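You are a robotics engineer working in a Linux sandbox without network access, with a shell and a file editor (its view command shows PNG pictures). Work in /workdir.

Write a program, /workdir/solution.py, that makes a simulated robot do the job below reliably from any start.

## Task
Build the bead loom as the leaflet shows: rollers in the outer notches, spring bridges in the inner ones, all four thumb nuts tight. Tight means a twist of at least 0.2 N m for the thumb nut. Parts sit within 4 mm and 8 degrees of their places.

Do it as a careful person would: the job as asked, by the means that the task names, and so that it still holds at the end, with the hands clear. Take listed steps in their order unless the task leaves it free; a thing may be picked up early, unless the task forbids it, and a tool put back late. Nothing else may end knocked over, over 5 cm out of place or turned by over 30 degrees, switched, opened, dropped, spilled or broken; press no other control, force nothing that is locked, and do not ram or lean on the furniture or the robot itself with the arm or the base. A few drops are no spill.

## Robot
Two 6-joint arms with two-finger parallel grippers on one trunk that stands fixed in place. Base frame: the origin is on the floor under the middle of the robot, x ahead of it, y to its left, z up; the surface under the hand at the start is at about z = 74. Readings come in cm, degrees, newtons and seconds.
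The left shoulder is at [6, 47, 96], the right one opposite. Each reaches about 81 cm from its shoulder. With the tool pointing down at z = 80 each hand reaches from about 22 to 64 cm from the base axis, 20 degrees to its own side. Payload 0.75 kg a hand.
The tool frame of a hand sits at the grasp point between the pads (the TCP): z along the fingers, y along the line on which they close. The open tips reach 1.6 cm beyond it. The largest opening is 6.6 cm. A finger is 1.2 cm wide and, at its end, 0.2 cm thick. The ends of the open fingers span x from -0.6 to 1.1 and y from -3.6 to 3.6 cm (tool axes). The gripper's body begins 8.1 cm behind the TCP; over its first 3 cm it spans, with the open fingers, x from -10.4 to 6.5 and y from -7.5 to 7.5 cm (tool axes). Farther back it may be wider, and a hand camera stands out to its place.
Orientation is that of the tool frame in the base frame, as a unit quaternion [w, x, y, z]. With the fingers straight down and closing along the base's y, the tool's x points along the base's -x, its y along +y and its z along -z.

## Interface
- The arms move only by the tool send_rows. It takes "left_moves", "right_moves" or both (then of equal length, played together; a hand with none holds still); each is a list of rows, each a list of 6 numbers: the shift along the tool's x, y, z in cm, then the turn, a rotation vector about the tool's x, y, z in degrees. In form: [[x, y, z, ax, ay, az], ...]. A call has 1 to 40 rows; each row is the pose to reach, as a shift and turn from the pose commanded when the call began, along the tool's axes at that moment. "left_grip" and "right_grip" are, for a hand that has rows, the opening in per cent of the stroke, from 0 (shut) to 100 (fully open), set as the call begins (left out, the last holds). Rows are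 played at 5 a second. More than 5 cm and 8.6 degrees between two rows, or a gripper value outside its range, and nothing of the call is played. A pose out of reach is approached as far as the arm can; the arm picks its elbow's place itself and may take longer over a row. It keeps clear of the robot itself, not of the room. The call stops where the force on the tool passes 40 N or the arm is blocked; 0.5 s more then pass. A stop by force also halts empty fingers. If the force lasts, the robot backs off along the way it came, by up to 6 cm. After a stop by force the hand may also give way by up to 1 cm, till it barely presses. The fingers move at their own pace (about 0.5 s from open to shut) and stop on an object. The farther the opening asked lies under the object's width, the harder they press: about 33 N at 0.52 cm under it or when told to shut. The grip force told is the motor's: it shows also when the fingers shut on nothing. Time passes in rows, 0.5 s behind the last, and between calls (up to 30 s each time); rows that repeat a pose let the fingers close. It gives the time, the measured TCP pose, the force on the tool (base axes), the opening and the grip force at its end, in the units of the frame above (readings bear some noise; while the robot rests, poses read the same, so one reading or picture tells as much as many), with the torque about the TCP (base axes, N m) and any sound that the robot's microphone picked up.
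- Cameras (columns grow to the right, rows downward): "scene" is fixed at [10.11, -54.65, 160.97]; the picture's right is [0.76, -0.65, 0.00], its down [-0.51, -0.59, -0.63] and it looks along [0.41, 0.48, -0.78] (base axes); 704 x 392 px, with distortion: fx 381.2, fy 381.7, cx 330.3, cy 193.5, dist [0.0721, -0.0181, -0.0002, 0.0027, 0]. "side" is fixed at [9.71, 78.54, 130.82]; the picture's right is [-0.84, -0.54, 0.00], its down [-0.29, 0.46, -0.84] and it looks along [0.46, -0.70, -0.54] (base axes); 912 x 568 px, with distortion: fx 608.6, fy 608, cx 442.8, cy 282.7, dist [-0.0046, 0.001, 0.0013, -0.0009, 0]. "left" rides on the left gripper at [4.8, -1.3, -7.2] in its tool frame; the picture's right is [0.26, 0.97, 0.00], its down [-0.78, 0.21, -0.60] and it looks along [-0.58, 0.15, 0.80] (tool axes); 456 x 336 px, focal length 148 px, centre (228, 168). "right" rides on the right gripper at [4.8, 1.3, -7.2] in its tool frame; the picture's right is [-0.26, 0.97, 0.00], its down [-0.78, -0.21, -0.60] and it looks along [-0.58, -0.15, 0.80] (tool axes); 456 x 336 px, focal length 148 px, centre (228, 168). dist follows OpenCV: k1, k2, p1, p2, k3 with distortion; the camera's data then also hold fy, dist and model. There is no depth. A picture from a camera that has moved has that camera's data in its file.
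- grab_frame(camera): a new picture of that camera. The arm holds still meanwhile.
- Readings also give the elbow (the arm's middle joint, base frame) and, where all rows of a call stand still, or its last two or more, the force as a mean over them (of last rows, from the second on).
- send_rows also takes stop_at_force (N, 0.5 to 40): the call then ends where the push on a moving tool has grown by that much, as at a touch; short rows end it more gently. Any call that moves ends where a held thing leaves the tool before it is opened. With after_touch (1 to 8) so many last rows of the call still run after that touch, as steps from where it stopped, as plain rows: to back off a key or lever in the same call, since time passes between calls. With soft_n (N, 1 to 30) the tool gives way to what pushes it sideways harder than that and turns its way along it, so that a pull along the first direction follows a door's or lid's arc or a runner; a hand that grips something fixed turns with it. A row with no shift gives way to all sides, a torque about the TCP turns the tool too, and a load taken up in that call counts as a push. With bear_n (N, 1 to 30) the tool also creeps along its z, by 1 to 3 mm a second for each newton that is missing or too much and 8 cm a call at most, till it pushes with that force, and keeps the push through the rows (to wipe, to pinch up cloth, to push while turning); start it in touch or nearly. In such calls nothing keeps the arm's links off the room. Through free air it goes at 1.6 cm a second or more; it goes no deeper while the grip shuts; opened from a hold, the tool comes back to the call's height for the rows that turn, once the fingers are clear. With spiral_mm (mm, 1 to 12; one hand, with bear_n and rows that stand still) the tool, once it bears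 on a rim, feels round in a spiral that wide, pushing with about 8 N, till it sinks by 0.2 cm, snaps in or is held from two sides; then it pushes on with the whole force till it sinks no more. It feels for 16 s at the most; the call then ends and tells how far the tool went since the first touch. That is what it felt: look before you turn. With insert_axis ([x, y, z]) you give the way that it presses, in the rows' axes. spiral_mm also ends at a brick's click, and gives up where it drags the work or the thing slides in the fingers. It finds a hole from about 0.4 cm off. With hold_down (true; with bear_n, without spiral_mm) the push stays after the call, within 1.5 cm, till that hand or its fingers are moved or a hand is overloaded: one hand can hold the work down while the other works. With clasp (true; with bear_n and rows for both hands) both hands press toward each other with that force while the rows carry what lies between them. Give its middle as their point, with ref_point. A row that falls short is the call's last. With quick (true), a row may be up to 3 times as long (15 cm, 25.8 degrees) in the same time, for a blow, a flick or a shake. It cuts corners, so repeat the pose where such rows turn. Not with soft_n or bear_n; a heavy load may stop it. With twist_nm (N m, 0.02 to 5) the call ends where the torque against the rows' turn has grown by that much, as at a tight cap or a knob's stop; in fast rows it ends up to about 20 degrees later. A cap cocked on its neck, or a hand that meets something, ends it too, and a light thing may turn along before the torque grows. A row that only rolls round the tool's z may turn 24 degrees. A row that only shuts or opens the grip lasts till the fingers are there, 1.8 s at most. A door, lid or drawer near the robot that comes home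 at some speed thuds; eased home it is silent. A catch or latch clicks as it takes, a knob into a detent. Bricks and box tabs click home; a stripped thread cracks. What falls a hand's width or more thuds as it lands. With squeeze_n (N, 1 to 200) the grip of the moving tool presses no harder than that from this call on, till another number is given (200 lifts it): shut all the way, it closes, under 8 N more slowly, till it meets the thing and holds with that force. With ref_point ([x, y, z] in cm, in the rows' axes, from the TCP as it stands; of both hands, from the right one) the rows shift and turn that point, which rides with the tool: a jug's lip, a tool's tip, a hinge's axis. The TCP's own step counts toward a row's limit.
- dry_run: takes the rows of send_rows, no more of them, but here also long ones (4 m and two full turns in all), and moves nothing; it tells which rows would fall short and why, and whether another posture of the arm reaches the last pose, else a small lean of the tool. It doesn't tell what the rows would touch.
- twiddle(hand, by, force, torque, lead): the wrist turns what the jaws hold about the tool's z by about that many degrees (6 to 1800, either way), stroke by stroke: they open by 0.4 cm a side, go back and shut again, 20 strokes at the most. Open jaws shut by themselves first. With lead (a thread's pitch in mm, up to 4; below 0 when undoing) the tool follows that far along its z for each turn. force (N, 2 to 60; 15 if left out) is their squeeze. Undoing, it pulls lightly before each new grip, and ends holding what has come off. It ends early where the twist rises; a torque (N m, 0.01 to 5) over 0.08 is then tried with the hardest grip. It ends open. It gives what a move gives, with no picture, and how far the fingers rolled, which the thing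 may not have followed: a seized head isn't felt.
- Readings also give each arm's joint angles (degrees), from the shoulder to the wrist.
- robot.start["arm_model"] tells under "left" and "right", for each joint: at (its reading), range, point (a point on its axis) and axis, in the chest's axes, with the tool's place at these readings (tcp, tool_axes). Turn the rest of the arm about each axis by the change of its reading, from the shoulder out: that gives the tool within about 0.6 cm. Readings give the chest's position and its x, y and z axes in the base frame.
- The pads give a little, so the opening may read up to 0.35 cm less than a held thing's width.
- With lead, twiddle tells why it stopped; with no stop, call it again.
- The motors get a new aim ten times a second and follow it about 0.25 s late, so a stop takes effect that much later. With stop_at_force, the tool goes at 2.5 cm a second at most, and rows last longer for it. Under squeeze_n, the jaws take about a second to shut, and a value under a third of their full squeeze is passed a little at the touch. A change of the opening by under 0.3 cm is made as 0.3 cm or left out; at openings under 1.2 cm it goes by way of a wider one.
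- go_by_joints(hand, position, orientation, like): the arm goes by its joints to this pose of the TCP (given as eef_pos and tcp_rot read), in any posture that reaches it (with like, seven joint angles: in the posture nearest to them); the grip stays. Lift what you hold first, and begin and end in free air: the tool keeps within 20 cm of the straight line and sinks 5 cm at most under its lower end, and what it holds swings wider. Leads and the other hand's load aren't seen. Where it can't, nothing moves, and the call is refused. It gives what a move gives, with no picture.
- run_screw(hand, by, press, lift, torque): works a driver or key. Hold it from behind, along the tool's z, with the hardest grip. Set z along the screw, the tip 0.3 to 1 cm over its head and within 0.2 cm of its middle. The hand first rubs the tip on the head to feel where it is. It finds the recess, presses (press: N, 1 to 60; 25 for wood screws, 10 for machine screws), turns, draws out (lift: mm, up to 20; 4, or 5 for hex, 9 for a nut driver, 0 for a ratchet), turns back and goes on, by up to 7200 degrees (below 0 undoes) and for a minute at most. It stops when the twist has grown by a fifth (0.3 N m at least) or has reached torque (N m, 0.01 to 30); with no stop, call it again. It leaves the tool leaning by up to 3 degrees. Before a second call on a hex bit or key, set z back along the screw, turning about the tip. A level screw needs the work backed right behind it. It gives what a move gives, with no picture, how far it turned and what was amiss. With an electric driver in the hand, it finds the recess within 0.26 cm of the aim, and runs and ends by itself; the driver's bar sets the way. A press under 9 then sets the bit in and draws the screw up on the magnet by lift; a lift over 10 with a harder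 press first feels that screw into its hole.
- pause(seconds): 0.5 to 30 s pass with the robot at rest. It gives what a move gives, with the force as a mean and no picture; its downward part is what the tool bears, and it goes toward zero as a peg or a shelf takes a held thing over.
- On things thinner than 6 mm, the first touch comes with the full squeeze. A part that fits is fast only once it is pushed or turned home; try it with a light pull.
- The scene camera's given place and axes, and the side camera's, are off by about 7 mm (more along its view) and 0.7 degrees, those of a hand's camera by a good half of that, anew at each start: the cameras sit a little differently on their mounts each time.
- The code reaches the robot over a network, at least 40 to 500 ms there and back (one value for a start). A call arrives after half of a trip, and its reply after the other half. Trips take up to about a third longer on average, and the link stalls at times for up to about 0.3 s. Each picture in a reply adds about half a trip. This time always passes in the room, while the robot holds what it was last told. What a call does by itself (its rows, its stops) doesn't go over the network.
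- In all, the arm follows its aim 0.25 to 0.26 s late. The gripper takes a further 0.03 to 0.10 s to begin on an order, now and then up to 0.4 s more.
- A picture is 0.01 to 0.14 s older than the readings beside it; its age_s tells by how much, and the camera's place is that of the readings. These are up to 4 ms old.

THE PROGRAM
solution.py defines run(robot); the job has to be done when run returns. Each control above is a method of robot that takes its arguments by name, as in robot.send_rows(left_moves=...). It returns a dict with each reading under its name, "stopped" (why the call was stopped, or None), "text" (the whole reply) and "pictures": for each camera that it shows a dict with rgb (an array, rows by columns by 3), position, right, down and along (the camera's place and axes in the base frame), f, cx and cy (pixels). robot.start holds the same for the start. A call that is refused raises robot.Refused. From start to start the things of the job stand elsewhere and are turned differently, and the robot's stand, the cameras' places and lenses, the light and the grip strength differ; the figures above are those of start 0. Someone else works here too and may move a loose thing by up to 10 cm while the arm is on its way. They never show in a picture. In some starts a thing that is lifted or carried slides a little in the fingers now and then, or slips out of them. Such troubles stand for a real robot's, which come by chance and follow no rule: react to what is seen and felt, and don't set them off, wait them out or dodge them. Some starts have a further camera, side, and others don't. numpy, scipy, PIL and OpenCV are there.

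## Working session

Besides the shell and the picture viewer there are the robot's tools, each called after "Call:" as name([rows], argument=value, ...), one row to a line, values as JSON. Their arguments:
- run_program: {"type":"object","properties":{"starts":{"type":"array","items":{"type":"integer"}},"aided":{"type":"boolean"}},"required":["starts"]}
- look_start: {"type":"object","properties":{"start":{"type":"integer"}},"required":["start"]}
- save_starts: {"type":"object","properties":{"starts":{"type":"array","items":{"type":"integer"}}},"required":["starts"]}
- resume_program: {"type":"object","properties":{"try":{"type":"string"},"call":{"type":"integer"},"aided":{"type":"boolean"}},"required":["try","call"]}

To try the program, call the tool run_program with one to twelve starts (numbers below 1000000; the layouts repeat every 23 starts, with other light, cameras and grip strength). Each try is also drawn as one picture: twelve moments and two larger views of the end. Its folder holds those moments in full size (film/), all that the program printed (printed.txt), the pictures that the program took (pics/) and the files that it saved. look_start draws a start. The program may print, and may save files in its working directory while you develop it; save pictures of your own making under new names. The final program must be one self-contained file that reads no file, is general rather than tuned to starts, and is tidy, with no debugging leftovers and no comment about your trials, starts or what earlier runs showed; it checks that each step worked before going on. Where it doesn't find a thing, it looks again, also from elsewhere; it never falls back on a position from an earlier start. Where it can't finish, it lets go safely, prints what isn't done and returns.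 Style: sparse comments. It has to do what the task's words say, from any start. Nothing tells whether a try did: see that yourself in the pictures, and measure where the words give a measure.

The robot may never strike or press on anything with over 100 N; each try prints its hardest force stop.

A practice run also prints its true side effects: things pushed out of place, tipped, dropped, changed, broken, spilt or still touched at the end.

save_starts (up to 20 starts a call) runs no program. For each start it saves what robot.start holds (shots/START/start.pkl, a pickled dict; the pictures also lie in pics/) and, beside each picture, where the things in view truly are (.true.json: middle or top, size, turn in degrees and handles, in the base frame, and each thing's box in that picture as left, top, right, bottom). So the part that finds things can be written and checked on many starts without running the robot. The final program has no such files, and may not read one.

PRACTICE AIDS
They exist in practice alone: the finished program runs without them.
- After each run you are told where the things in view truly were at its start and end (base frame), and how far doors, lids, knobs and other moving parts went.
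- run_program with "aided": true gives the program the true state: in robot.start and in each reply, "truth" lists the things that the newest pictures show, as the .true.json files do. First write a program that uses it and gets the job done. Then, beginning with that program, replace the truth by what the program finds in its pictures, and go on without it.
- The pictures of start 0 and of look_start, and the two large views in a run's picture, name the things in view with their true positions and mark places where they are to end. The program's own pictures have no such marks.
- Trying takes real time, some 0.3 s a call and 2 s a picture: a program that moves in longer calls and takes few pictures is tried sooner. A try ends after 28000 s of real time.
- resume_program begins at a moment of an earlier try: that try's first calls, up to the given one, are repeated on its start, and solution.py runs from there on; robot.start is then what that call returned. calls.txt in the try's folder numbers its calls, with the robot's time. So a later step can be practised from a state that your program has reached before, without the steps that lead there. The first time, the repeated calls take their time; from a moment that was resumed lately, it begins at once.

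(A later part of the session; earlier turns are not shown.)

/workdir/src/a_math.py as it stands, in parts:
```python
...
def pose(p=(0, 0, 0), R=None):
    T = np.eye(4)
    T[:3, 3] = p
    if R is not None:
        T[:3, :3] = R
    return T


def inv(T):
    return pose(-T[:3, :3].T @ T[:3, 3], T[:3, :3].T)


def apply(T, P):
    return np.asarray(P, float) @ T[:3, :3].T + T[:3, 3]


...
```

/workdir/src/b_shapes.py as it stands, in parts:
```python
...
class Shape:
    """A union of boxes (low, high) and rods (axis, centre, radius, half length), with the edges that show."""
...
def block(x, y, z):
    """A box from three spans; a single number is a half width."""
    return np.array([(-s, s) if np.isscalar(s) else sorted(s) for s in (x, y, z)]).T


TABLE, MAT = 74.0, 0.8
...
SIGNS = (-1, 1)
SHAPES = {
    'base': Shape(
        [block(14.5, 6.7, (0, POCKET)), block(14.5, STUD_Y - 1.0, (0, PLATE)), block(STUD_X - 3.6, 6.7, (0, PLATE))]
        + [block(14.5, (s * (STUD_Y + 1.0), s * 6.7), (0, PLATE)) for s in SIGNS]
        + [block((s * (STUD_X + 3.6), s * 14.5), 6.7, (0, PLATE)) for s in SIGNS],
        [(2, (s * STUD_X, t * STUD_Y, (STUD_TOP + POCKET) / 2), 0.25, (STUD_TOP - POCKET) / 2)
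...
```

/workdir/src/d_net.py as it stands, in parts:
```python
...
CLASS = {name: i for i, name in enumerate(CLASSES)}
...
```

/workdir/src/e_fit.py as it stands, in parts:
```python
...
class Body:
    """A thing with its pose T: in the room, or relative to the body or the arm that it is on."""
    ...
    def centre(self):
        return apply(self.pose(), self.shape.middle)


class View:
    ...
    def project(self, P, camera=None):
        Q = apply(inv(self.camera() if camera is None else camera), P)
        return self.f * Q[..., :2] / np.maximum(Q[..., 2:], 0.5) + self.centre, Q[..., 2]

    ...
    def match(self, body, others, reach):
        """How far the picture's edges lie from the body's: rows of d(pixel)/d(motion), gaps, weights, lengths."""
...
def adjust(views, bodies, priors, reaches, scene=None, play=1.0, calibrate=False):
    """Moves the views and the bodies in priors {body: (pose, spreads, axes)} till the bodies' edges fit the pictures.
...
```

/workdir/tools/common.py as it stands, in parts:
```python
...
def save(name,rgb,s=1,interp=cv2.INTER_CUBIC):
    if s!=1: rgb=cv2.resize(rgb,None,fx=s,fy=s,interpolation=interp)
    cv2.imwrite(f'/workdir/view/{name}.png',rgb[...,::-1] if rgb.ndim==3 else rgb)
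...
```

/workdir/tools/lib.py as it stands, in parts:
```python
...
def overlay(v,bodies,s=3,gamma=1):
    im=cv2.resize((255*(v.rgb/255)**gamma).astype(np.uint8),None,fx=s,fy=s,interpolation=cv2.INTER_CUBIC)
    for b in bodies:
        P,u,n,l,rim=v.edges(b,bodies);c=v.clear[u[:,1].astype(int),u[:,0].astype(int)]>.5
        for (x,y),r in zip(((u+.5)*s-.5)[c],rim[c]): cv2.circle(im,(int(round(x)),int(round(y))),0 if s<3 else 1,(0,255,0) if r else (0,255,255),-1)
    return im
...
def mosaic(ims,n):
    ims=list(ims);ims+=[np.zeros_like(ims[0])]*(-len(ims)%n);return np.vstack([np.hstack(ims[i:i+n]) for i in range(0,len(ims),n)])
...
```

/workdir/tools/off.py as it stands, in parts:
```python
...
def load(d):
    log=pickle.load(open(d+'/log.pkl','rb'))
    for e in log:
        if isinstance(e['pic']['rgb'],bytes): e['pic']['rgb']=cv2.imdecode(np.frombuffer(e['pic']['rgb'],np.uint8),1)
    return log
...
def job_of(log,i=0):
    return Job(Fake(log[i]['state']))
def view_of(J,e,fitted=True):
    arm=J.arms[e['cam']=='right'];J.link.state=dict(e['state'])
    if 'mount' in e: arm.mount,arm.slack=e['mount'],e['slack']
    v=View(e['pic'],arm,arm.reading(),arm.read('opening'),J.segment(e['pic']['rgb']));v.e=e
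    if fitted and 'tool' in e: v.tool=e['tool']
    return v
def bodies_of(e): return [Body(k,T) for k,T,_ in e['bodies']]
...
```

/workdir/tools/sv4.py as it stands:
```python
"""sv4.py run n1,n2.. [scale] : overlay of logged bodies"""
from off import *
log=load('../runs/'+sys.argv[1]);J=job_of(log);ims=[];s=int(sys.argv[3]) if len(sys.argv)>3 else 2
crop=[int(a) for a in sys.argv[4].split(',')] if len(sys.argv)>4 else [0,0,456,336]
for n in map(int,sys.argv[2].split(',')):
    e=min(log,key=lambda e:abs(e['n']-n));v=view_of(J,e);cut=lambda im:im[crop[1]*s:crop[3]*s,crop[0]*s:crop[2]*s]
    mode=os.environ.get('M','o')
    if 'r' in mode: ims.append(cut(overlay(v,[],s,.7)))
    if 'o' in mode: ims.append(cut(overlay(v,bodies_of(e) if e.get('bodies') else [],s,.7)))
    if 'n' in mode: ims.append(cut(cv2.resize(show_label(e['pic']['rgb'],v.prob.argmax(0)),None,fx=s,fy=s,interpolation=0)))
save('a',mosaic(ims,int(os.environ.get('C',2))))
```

```bash
cd /workdir; cat nets/n2.log; cut -c1-200 runs/013_start21/dev.txt | sed -n '40,200p'
```

```text
20 2s loss 0.502 [0.84 0.97 0.95 0.9  0.92 0.89 0.71 0.78 0.77 0.88 0.94]
1000 103s loss 0.580 [0.85 0.95 0.94 0.9  0.89 0.84 0.65 0.75 0.75 0.87 0.94]
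2000 211s loss 0.569 [0.79 0.96 0.95 0.86 0.9  0.83 0.65 0.73 0.72 0.84 0.92]
3000 336s loss 0.550 [0.77 0.96 0.94 0.87 0.9  0.75 0.65 0.77 0.66 0.85 0.91]
4000 514s loss 0.543 [0.85 0.96 0.93 0.91 0.91 0.79 0.69 0.71 0.72 0.87 0.94]
5000 646s loss 0.544 [0.82 0.96 0.94 0.86 0.9  0.83 0.63 0.69 0.68 0.85 0.93]
6000 768s loss 0.542 [0.84 0.96 0.94 0.87 0.9  0.69 0.64 0.76 0.77 0.83 0.93]
7000 889s loss 0.507 [0.87 0.96 0.94 0.91 0.92 0.85 0.56 0.79 0.77 0.84 0.95]
8000 1009s loss 0.484 [0.84 0.96 0.95 0.91 0.91 0.87 0.65 0.79 0.75 0.83 0.94]
9000 1118s loss 0.467 [0.86 0.97 0.94 0.9  0.94 0.88 0.67 0.8  0.78 0.86 0.95]
10000 1225s loss 0.435 [0.86 0.96 0.95 0.91 0.92 0.86 0.64 0.8  0.82 0.86 0.94]
11000 1331s loss 0.415 [0.87 0.97 0.95 0.91 0.94 0.86 0.71 0.8  0.8  0.86 0.95]
12000 1437s loss 0.401 [0.86 0.97 0.95 0.91 0.95 0.85 0.72 0.8  0.83 0.86 0.94]
[176 308s] take right cheek tilt 10 cost 6.0 w 1.8 q [  7. -18.  31.  -8.  84. 140.]
[185 318s]   held [-0.09 -0.02 -0.12  0.12  0.66  0.7 ] support [131. 177.] open 1.74
[188 329s]   held [-0.01  0.   -0.03  0.1  -0.09 -0.1 ] support [42. 53.] open 1.74
[190 331s]   held [ 0.02  0.02 -0.13 -0.55 -0.16  0.22] support [49. 59.] open 1.74
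[192 334s]     misfit [-0.   -0.01  7.03  0.07 -0.19  0.09] F [0.7, 0.0, 2.2]
[194 338s]     misfit [ 0.08 -0.12  0.51 -0.1  -0.   -0.13] F [-2.9, -4.3, 15.9]
[195 341s]     misfit [ 0.05 -0.12  0.12 -0.19 -0.07 -0.16] F [0.1, -0.3, -0.4]
[197 342s]   held [ 0.02 -0.    0.09 -0.21  0.41  0.1 ] support [68. 84.] open 1.74
[197 342s]     misfit [ 0.04 -0.06 -0.03 -0.04  0.23 -0.25] F [-0.9, -1.2, 5.6]
[201 346s] SEATED cheek [-10.   -4.8] truth (array([ 0.06, -0.05, -0.05]), 0.0, 0)
[201 346s] checkpoint
[204 352s] inspect roller [ 40.   -42.56  75.86] up [ 0.01 -0.    1.  ] moved [  0.21 179.58] fix [ 0.1   0.03 -0.13  0.14  0.47  0.17]
[204 352s] take right roller tilt 1 cost 0.0 w 2.2 q [  7. -56. 110.   0.  37.   7.]
[210 359s]   held [-0.19 -0.01  0.46  0.   -0.54 -0.04] support [ 91. 104.] open 2.06
[212 364s]   held [-0.    0.    0.02  0.   -0.14 -0.02] support [76. 92.] open 2.06
[214 367s]   held [-0.   -0.01 -0.02 -0.   -0.02  0.09] support [78. 91.] open 2.06
[218 372s]     misfit [ 0.06 -0.07  1.07  0.04 -0.04 -0.21] F [1.0, -0.1, 1.5]
[220 374s]     misfit [ 0.05 -0.08  0.11  0.02 -0.01 -0.15] F [0.7, 0.9, 1.5]
[222 376s]   held [-0.01  0.    0.02 -0.   -0.07  0.03] support [69. 86.] open 2.06
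[222 376s]     misfit [-0.01 -0.06 -0.02 -0.11 -0.08 -0.07] F [0.7, -0.4, 1.3]
[226 380s] SEATED roller [-11.85   0.  ] truth (array([ 0.15, -0.11, -0.04]), 0.0, 15)
[226 380s] checkpoint
[229 386s] inspect roller [33.76 29.19 75.63] up [0.04 0.   1.  ] moved [0.42 2.3 ] fix [ 0.14 -0.09 -0.01  0.03  0.49 -0.04]
[229 386s] take left roller tilt 2 cost 0.0 w 2.2 q [-33. -58. 115.   2.  31. -33.]
[237 394s]   held [-0.21  0.01 -0.21 -0.03  4.44 -0.37] support [ 73. 109.] open 2.06
[239 399s]   held [-0.02 -0.01 -0.01  0.01  0.78  0.05] support [63. 96.] open 2.06
[241 401s]   held [-0.07  0.    0.   -0.02  1.14 -0.21] support [61. 94.] open 2.06
[243 404s]     misfit [-0.05 -0.1   1.21 -0.36  0.42 -0.22] F [2.3, -0.4, 3.8]
[244 407s]     misfit [ 0.02 -0.15  1.   -0.34  0.09  0.03] F [-2.1, 2.7, 0.3]
[246 410s]     misfit [-0.07 -0.24  0.37 -0.48  0.55  0.24] F [1.2, 0.7, 4.6]
[247 412s]     misfit [-0.06 -0.23  0.11 -0.23  0.21  0.14] F [-1.0, 0.4, 0.2]
[249 414s]   held [-0.06  0.02  0.09 -0.02  3.13 -0.16] support [40. 82.] open 2.06
[249 414s]     misfit [-0.02 -0.27 -0.1   2.65  0.37  0.16] F [0.9, -1.1, 2.6]
[253 418s] SEATED roller [11.85  0.  ] truth (array([-0.05,  0.11, -0.04]), 0.0, 15)
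[253 418s] checkpoint
[257 425s] inspect bridge [ 39.8  -37.45  76.21] up [-0.  0.  1.] moved [0.07 2.25] fix [ 0.09  0.02 -0.1  -0.07  0.64  0.03]
[257 425s] take right bridge tilt 0 cost 0.0 w 1.2 q [ 16. -56. 108.  -0.  37.  15.]
[263 432s]   held [-0.15 -0.02  0.04  0.   -0.24  0.17] support [110. 139.] open 1.07
[265 437s]    base True [0.65 2.29] support 117 145
[265 437s]   held [-0.01 -0.02  0.17 -0.56  0.61 -0.14] support [ 96. 132.] open 1.07
[267 439s]   held [ 0.23 -0.02  0.13  0.01  4.52  0.66] support [ 94. 145.] open 1.07
[270 443s]     misfit [ 0.02 -0.13  0.39 -0.27 -0.    0.41] F [-0.2, 0.9, 0.9]
[272 445s]   held [-0.05 -0.01  0.05 -0.19  1.82  0.5 ] support [ 95. 136.] open 1.07
[272 445s]     misfit [ 0.02 -0.18  0.1   1.41 -0.45 -0.18] F [-0.6, -0.6, 6.7]
[276 450s] SEATED bridge [-8.15  0.  ] truth (array([-0.04, -0.39,  0.51]), 1.0, 9)
[276 450s] checkpoint
[279 456s] inspect bridge [40.33 25.71 76.23] up [ 0.   -0.01  1.  ] moved [0.1  1.31] fix [ 0.14  0.03 -0.17  0.01 -0.01  0.09]
[279 456s] take left bridge tilt 1 cost 0.0 w 1.2 q [-32. -49.  95.   1.  44. -35.]
[286 464s]   held [-0.09  0.01  0.19  0.02 -0.97 -0.2 ] support [112. 146.] open 1.07
[288 469s]   held [-0.12 -0.01 -0.14  0.37 -5.66  0.71] support [ 85. 129.] open 1.07
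[290 471s]   held [ 0.    0.01  0.1  -0.03 -0.66 -0.19] support [ 92. 137.] open 1.07
[295 477s]     misfit [-0.09 -0.02  0.48  0.13  0.07 -0.5 ] F [1.3, -0.8, 6.8]
[297 479s]   held [ 0.02  0.01  0.04 -0.49 -0.06  0.14] support [ 84. 125.] open 1.07
[297 479s]     misfit [-0.08  0.05  0.44 -0.35 -0.2  -0.48] F [-0.3, 2.3, 9.7]
[300 482s]   held [ 0.    0.    0.01  0.28 -0.06 -0.15] support [ 91. 133.] open 1.07
[302 485s]     misfit [ 0.08 -0.05  0.41 -0.24  0.2  -0.01] F [-3.1, 3.7, 1.9]
[304 487s]   held [-0.   -0.    0.04 -0.32  0.49  0.15] support [ 92. 128.] open 1.07
[304 487s]     misfit [-0.07 -0.13  0.36  0.09 -0.11 -0.1 ] F [-3.1, 4.8, 5.2]
[307 489s]   held [-0.01  0.    0.02  0.51 -0.13 -0.11] support [ 91. 137.] open 1.07
[309 493s]     misfit [-0.14 -0.15  0.69 -0.24  0.34  0.13] F [-1.3, 1.8, 1.9]
[310 495s]     misfit [-0.14 -0.09  0.43 -0.21 -0.11 -0.01] F [1.6, -2.3, 0.7]
[312 497s]   held [-0.   -0.01 -0.02 -0.38 -0.63  0.49] support [ 88. 130.] open 1.07
[312 497s]     misfit [-0.11 -0.15  0.38 -1.38 -0.23 -0.22] F [2.9, -1.9, 9.4]
[313 498s] TROUBLE the bridge does not sit down
[313 498s] set_down [33.5 42.5 74. ] [0. 0. 1.] tilt 8
[315 505s]   held [-0.02  0.01  0.18  0.89  0.13 -0.04] support [109. 167.] open 1.07
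[358 575s] survey 15 base [36.26 -3.01 88.84] stretch 54.3 front 20.0 [[36.2, -3.4, 88.0]] [ 0.9  0.4 -0.1 -0.3  1.5  5.8] [-0.2 -0.3  0.3  2.6 -1.8  2.1]
[358 575s] checkpoint
[358 575s] TROUBLE no loose bridge is in sight
[396 646s] survey 15 base [36.26 -3.02 88.88] stretch 54.3 front 20.0 [[36.2, -3.4, 88.0]] [ 0.9  0.3 -0.1 -0.4  1.5  5.8] [-0.2 -0.3  0.3  2.5 -1.8  2.1]
[396 646s] checkpoint
[396 646s] TROUBLE no loose bridge is in sight
[434 717s] survey 15 base [36.23 -2.99 88.89] stretch 54.3 front 20.0 [[36.2, -3.4, 88.0]] [ 0.8  0.3 -0.  -0.3  1.5  5.7] [-0.2 -0.3  0.2  2.6 -1.7  2.1]
[434 717s] checkpoint
[434 717s] TROUBLE no loose bridge is in sight
[472 787s] survey 16 base [36.26 -3.04 88.89] stretch 54.3 front 20.0 [[36.2, -3.4, 88.0]] [ 0.9  0.4 -0.1 -0.4  1.5  5.7] [-0.3 -0.3  0.3  2.6 -1.8  2. ]
```

```bash
cd /workdir && grep -v "held\|misfit\|checkpoint" runs/013_start5/dev.txt | cut -c1-200 | head -60
```

```text
[40 73s] survey 16 base [ 43.9   -2.07 -16.14] stretch 68.3 front 25.0 [[43.5, -2.1, 164.0]] [ 1.3  0.1 -0.3 -2.9  0.3  2.8] [ 0.3 -0.   0.1 -0.2 -2.2 -0.6]
[95 189s] survey 16 base [ 41.8   -0.95 -51.77] stretch 62.3 front 25.0 [[41.5, -1.1, 128.0]] [ 1.4  0.1 -0.3 -2.9  0.4  2.9] [ 0.4  0.  -0.1 -0.1 -2.1 -0.6]
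[150 304s] survey 16 base [ 38.86   0.03 -87.64] stretch 54.2 front 25.0 [[38.5, 0.0, 92.0]] [ 1.4  0.2 -0.4 -2.9  0.5  3. ] [ 0.3  0.  -0.2 -0.1 -2.  -0.6]
[153 318s] inspect cheek [ 58.92 -31.32  77.34] up [ 0.01 -0.01  1.  ] moved [0.14 1.26] fix [-0.2   0.06 -0.06 -0.08 -0.14 -0.05]
[153 318s] take right cheek tilt 1 cost 0.0 w 1.8 q [ 17. -27.  47.  -1.  69.  26.]
[178 354s] SEATED cheek [10.  -4.8] truth (array([ 0.04,  0.05, -0.05]), 0.0, 0)
[182 365s] inspect cheek [57.91 23.83 77.5 ] up [0.01 0.02 1.  ] moved [0.1  0.83] fix [-0.19 -0.19 -0.05 -0.1  -0.55  0.12]
[182 365s] take left cheek tilt 1 cost 0.0 w 1.8 q [-24. -24.  42.  -0.  71.  64.]
[208 410s] SEATED cheek [-10.   -4.8] truth (array([ 0.02, -0.05, -0.05]), 0.0, 0)
[213 424s] inspect cheek [ 67.37 -37.92  76.74] up [-0.01 -0.06  1.  ] moved [0.25 2.54] fix [-0.29  0.11  0.02 -0.12 -0.47 -0.12]
[213 424s] take right cheek tilt 11 cost 0.0 w 1.8 q [  11.  -17.   31.   -7.   67. -124.]
[229 472s]   > send_rows {'bear_n': 6, 'spiral_mm': 4} | the right tool went since the first touch: [0.26, -0.54, -0.11]
[238 482s] SEATED cheek [10.   4.8] truth (array([ 0.08, -0.08, -0.05]), 0.0, 0)
[242 492s] inspect cheek [70.22 35.93 76.74] up [0. 0. 1.] moved [0.06 0.81] fix [-0.15 -0.02  0.06  0.21 -0.    0.3 ]
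[242 492s] take left cheek tilt 30 cost 0.0 w 1.8 q [ -2. -15.  31. -29.  59.  66.]
[255 535s]   > send_rows {'bear_n': 6, 'spiral_mm': 4} | the left tool went since the first touch: [-0.46, 0.19, -0.15]
[269 562s]   > send_rows {'bear_n': 6, 'spiral_mm': 4} | the left tool went since the first touch: [-0.9, 0.76, -0.14]
[270 562s]    base False [0. 0.] support 26 144
[270 562s] TROUBLE the base is not where it was
[270 562s] set_down [56.5 33.5 74.8] [0. 0. 1.] tilt 30
[272 569s]    base True [0.63 1.2 ] support 53 165
[316 648s] survey 16 base [ 37.33   0.53 -83.39] stretch 54.2 front 25.0 [[37.2, 0.5, 96.0]] [ 1.2  0.2 -0.4 -2.9  0.7  2.8] [ 0.5  0.1 -0.2 -0.1 -1.8 -0.6]
[318 661s] inspect cheek [56.29 33.73 77.49] up [0.   0.01 1.  ] moved [0.07 0.43] fix [-0.23 -0.07 -0.17 -0.12 -0.29  0.11]
[318 661s] take left cheek tilt 0 cost 0.0 w 1.8 q [-15. -34.  61.   0.  62.  45.]
[339 691s] SEATED cheek [-10.    4.8] truth (array([ 0.04, -0.03, -0.05]), 0.0, 0)
[344 700s] inspect roller [ 44.97 -37.92  75.86] up [-0.01  0.    1.  ] moved [0.07 0.38] fix [ 0.01 -0.05 -0.09  0.11  0.48 -0.01]
[344 700s] take right roller tilt 0 cost 0.0 w 2.2 q [ 13. -49.  96.   0.  43.  12.]
[368 731s] SEATED roller [11.85  0.  ] truth (array([0.03, 0.16, 0.06]), 0.0, 12)
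[371 737s] inspect roller [44.88 36.31 75.88] up [0.01 0.   1.  ] moved [  0.05 179.92] fix [-0.16 -0.04  0.08  0.13  0.34 -0.01]
[371 737s] take left roller tilt 0 cost 0.0 w 2.2 q [-15. -49.  96.   0.  43. -17.]
[379 750s]    base False [0. 0.] support 1 110
[379 750s] TROUBLE the base is not where it was
[379 750s] set_down [32.5 44.  75.1] [0. 0. 1.] tilt 7
Traceback (most recent call last):
  File "solution.py", line 2502, in run
    else: J.fit_part(todo[0].kind)
          ~~~~~~~~~~^^^^^^^^^^^^^^
  File "solution.py", line 2528, in <lambda>
    old=getattr(cls,name);setattr(cls,name,lambda s,*a,**k:f(old,s,*a,**k))
                                                           ~^^^^^^^^^^^^^^
  File "solution.py", line 2592, in _
    return old(s,*a)
  File "solution.py", line 1518, in fit_part
    self.deliver(arm)
    ~~~~~~~~~~~~^^^^^
  File "solution.py", line 1525, in deliver
    self.insert(arm, place.seat, inv(self.scene.base.T) @ place.T)
    ~~~~~~~~~~~^^^^^^^^^^^^^^^^^^^^^^^^^^^^^^^^^^^^^^^^^^^^^^^^^^^
  File "solution.py", line 1570, in insert
    self.look(arm)
    ~~~~~~~~~^^^^^
  File "solution.py", line 2528, in <lambda>
    old=getattr(cls,name);setattr(cls,name,lambda s,*a,**k:f(old,s,*a,**k))
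                                                           ~^^^^^^^^^^^^^^
  File "solution.py", line 2552, in _
    v=old(s,arm,*a,**k);keep(s,v);DEV['view']=v;return v
  File "solution.py", line 1181, in look
    raise Trouble('the base is not where it was')
<run_path>.Trouble: the base is not where it was
```

View /workdir/runs/013_start5/film.png

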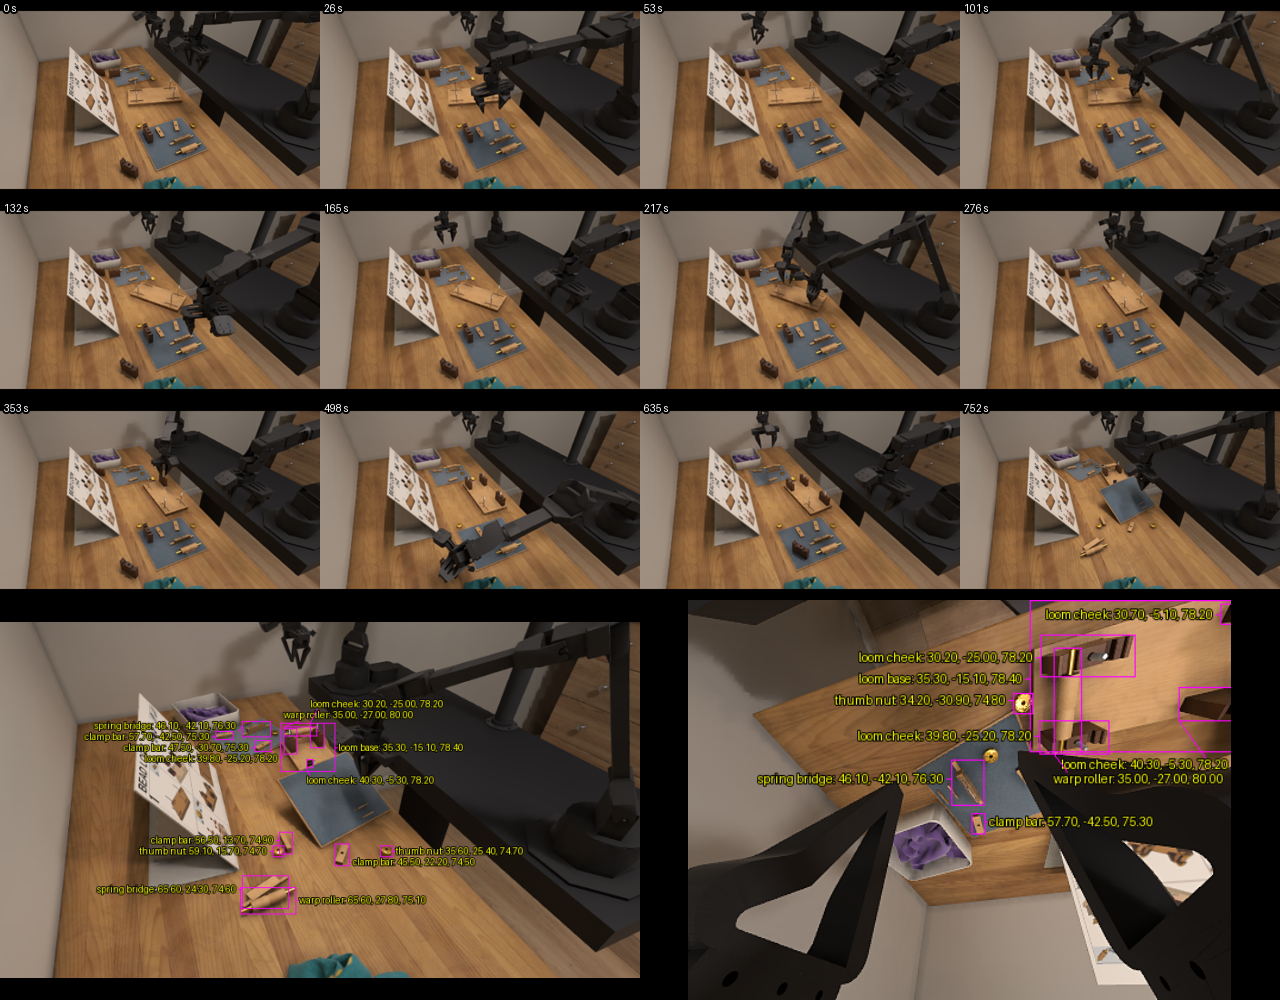

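```bash
cd /workdir && cp nets/n2.pkl.txt nets/net.txt && grep -A12 "^\[371" runs/013_start5/dev.txt | cut -c1-200 | head -8; grep "held" runs/013_start5/dev.txt | tail -8| cut -c1-200; cd tools; M=r C=3 python3 sv4.py 013_start5 371,377,379,344,350 2 78,0,378,220
```

```text
[371 737s] inspect roller [44.88 36.31 75.88] up [0.01 0.   1.  ] moved [  0.05 179.92] fix [-0.16 -0.04  0.08  0.13  0.34 -0.01]
[371 737s] take left roller tilt 0 cost 0.0 w 2.2 q [-15. -49.  96.   0.  43. -17.]
[377 744s]   held [-0.16 -0.07 -0.08 -0.02  6.72 -0.18] support [ 98. 121.] open 2.84
[379 750s]    base False [0. 0.] support 1 110
[379 750s] TROUBLE the base is not where it was
[379 750s] set_down [32.5 44.  75.1] [0. 0. 1.] tilt 7
[380 752s]   > send_rows {} | stopped in row 3 (left hand): the held thing left the tool; the commanded pose is now the measured one
Traceback (most recent call last):
[353 714s]   held [-0.02 -0.01  0.05  0.   -0.41  0.04] support [ 79. 107.] open 2.04
[355 716s]   held [0.   0.   0.   0.   0.06 0.09] support [ 77. 104.] open 2.04
[364 727s]   held [ 0.02  0.01 -0.07  0.    0.49  0.16] support [ 82. 107.] open 2.04
[377 744s]   held [-0.16 -0.07 -0.08 -0.02  6.72 -0.18] support [ 98. 121.] open 2.84
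[380 752s]   > send_rows {} | stopped in row 3 (left hand): the held thing left the tool; the commanded pose is now the measured one
    c,g,p=best_plan(J.scene,arm,arm.held,J.spare_places(arm,arm.held));J.set_down(arm,p.T)
    def _(old,s,arm,T): say('set_down',T[:3,3],T[2,:3],'tilt %.0f'%tilt(T@inv(arm.held.T)));old(s,arm,T)
    self.move(arm, *stops, grip=grip, pace=2.5 if arm.held else 3.5)Traceback (most recent call last):
  File "/workdir/tools/sv4.py", line 2, in <module>
    from off import *
  File "/workdir/tools/off.py", line 4, in <module>
    for f in sorted(glob.glob('/workdir/src/[h-y]_*.py')): exec(compile(open(f).read(),f,'exec'))
                                                                ~~~~~~~^^^^^^^^^^^^^^^^^^^^^^^^^
  File "/workdir/src/k_seat.py", line 4
    def misfit(self, part, local):
IndentationError: unexpected indent
```

View /workdir/view/a.png

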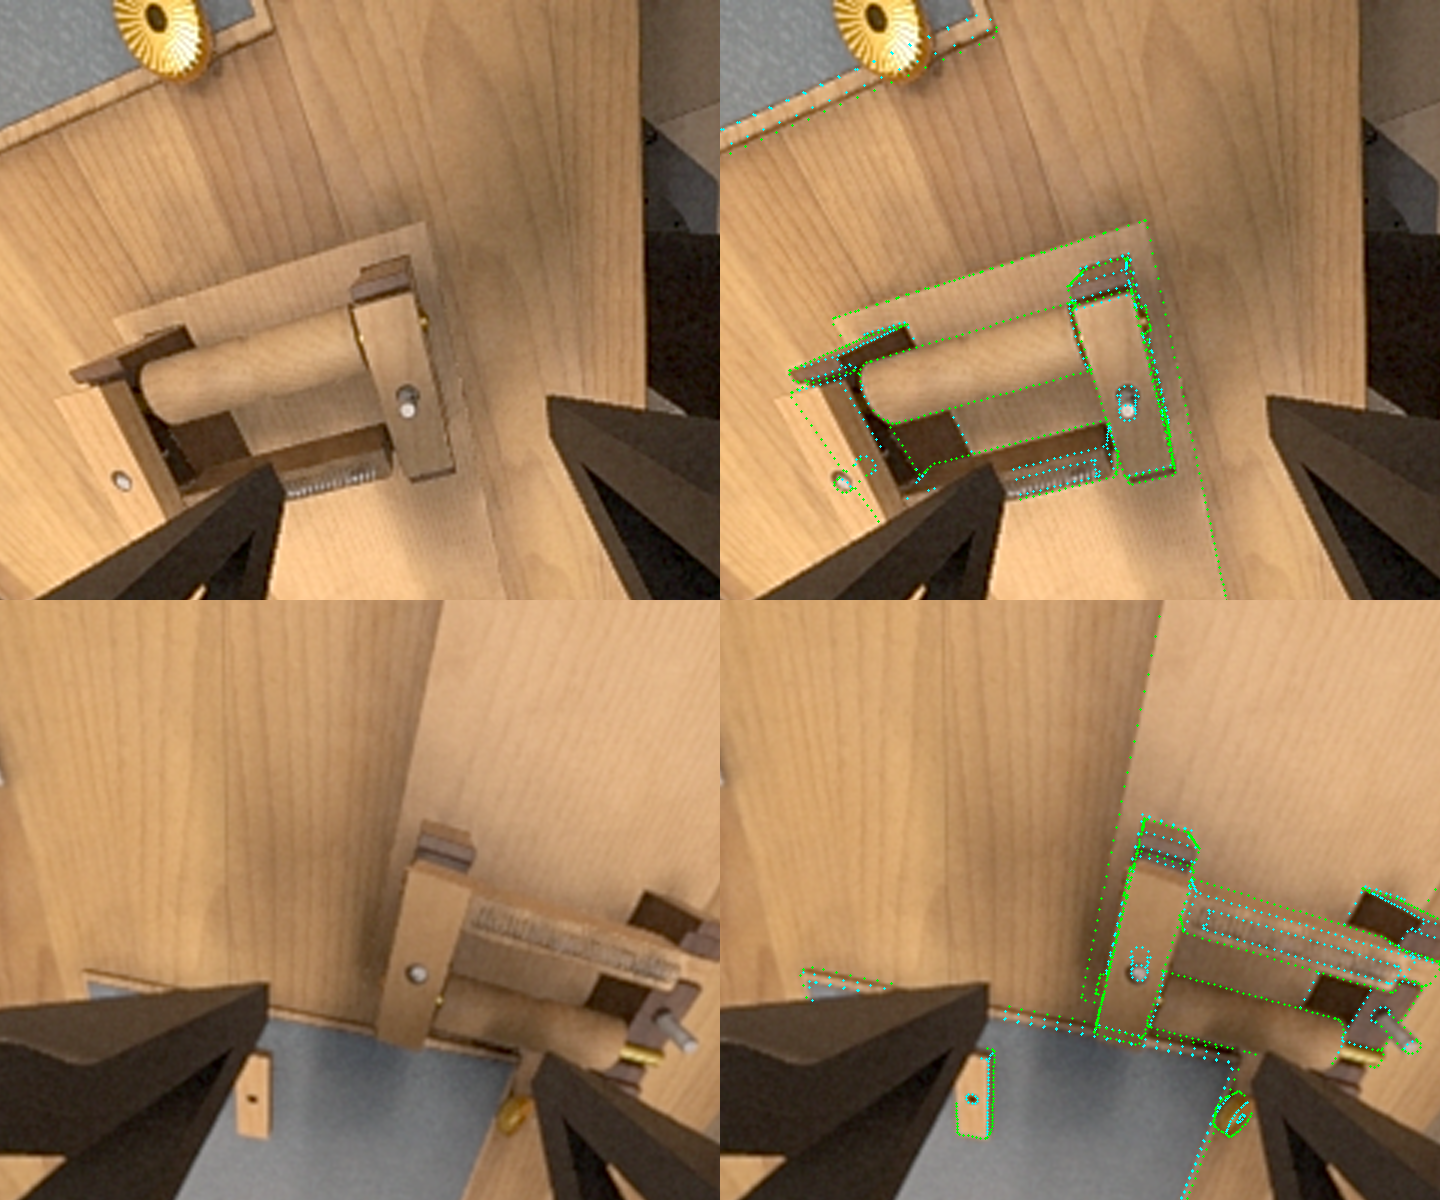

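```bash
cd /workdir && sed -i "s|^for f in sorted(glob.glob('/workdir/src/\[h-y\]_\*.py')): exec.*|exec(compile(''.join(open(f).read() for f in sorted(glob.glob('/workdir/src/[h-y]_*.py'))),'h-y','exec'))|" tools/off.py && cd tools; M=r C=3 python3 sv4.py 013_start5 371,377,379,344,351,368 2 98,0,358,220
```

```text
(no output)
```

View /workdir/view/a.png

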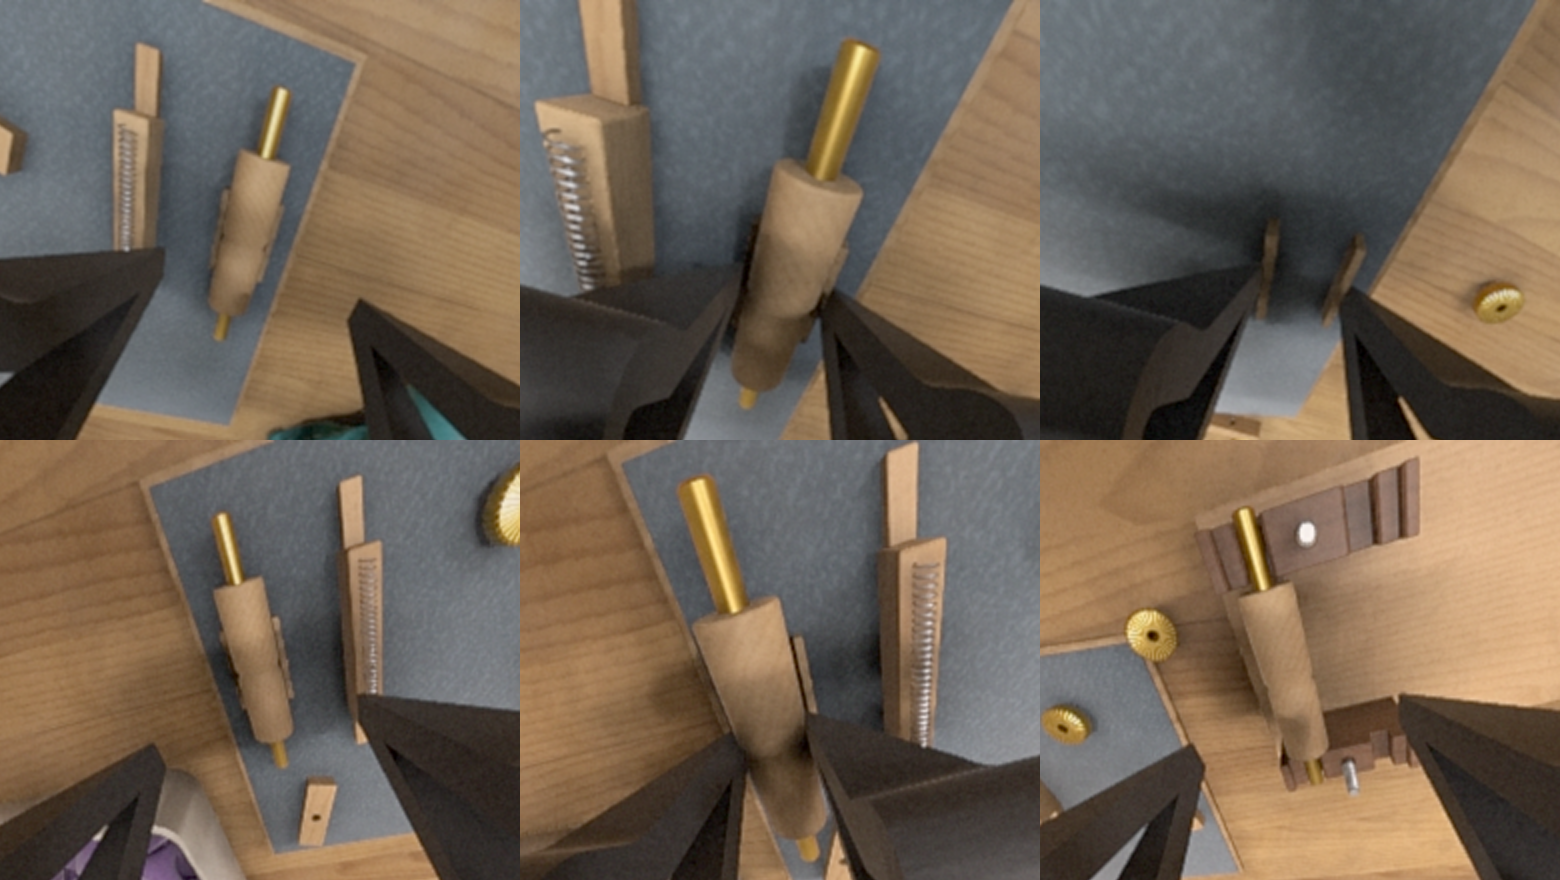

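```bash
cd /workdir/tools && cat > chock.py <<'E'
from off import *
V=[]
for d in('013_start1','013_start21','013_start15'):
    log=load('../runs/'+d);J=job_of(log)
    for e in log:
        if e.get('bodies') and e['n']>270:
            B=bodies_of(e);cam=e['tool']@e['mount']
            for m in B[1:3]:
                s=np.sign(m.T[1,3]-B[0].T[1,3]);p=apply(m.T,[-4.2,7.5*s,1]);q=apply(inv(cam),p)
                if q[2]>3 and np.linalg.norm(q)<24 and abs(q[0]/q[2])<1.3 and -1<q[1]/q[2]<-.1 and min(np.linalg.norm(b.centre()-p) for b in B[3:])>3.5 and len(V)<60:
                    v=view_of(J,e);V.append((v,m,s))
print(len(V))
P=dict(x=-4.2,y=7.5,l=2.,o=1.45,i=1.15,h=.6)
def score(P):
    t=0
    for v,m,s in V:
        SHAPES['mat']=Shape([block(P['l'],(k*P['i'],k*P['o']),(0,P['h'])) for k in SIGNS],step=.2);b=Body('mat',m.T@pose([P['x'],s*P['y'],MAT]));v.prob[CLASS['mat']]=0
        adjust([v],[b],{b:(b.T,[.3,.3,.03,.1,.1,1],np.eye(3))},[4,3,2,2],play=0);_,d,w,l=v.match(b,[],2);t+=w@np.exp(-d*d/.4)/(l.sum()+5);v.b=b
    return t/len(V)
for it in range(2):
    for k,vals in dict(l=[1.6,1.8,2,2.2,2.4],h=[.3,.4,.5,.6,.7,.8,.9],i=[1.05,1.1,1.15,1.2,1.25],o=[1.35,1.4,1.45,1.5,1.55]).items():
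        sc=[score({**P,k:x}) for x in vals];P[k]=vals[np.argmax(sc)];print(k,np.round(sc,3),P[k])
    score(P);c=np.array([(inv(m.T)@v.b.T)[:3,3]*[1,s,1] for v,m,s in V]);print(np.median(c,0),c.std(0));P['x'],P['y']=np.median(c,0)[:2]
ims=[]
for v,m,s in V[::max(1,len(V)//8)][:8]:
    u=(v.project(v.b.centre())[0]*5).astype(int)+200;ims.append(np.pad(overlay(v,[v.b],5,.7),[(200,200),(200,200),(0,0)])[u[1]-150:u[1]+150,u[0]-150:u[0]+150])
save('a',mosaic(ims,4))
E
python3 chock.py
```

```text
10
l [0.58 0.59 0.57 0.54 0.51] 1.8
h [0.44 0.44 0.53 0.59 0.63 0.57 0.47] 0.7
i [0.47 0.61 0.63 0.48 0.37] 1.15
o [0.47 0.56 0.63 0.54 0.41] 1.45
[-4.06  7.5   0.8 ] [0.14 0.06 0.  ]
l [0.62 0.64 0.65 0.59 0.55] 2
h [0.45 0.47 0.55 0.6  0.65 0.57 0.47] 0.7
i [0.48 0.62 0.65 0.49 0.39] 1.15
o [0.48 0.57 0.65 0.55 0.42] 1.45
[-3.86  7.5   0.8 ] [0.15 0.06 0.  ]
```

View /workdir/view/a.png

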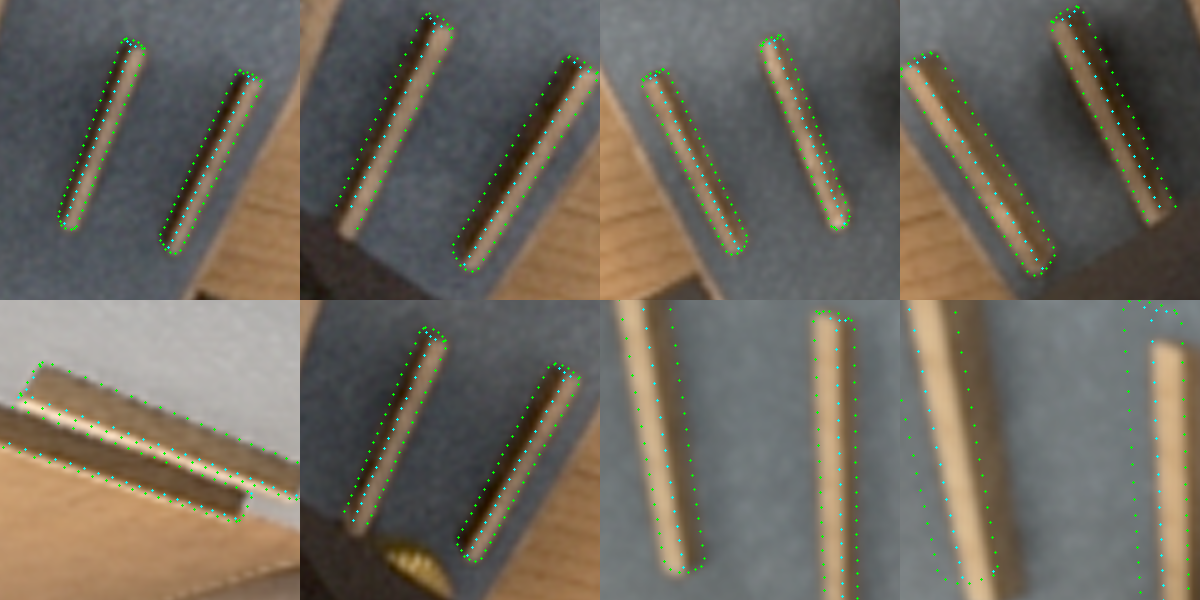

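```bash
cd /workdir/tools; M=ron C=3 python3 sv4.py 013_start21 286,290,297 3 128,0,328,200
```

```text
(no output)
```

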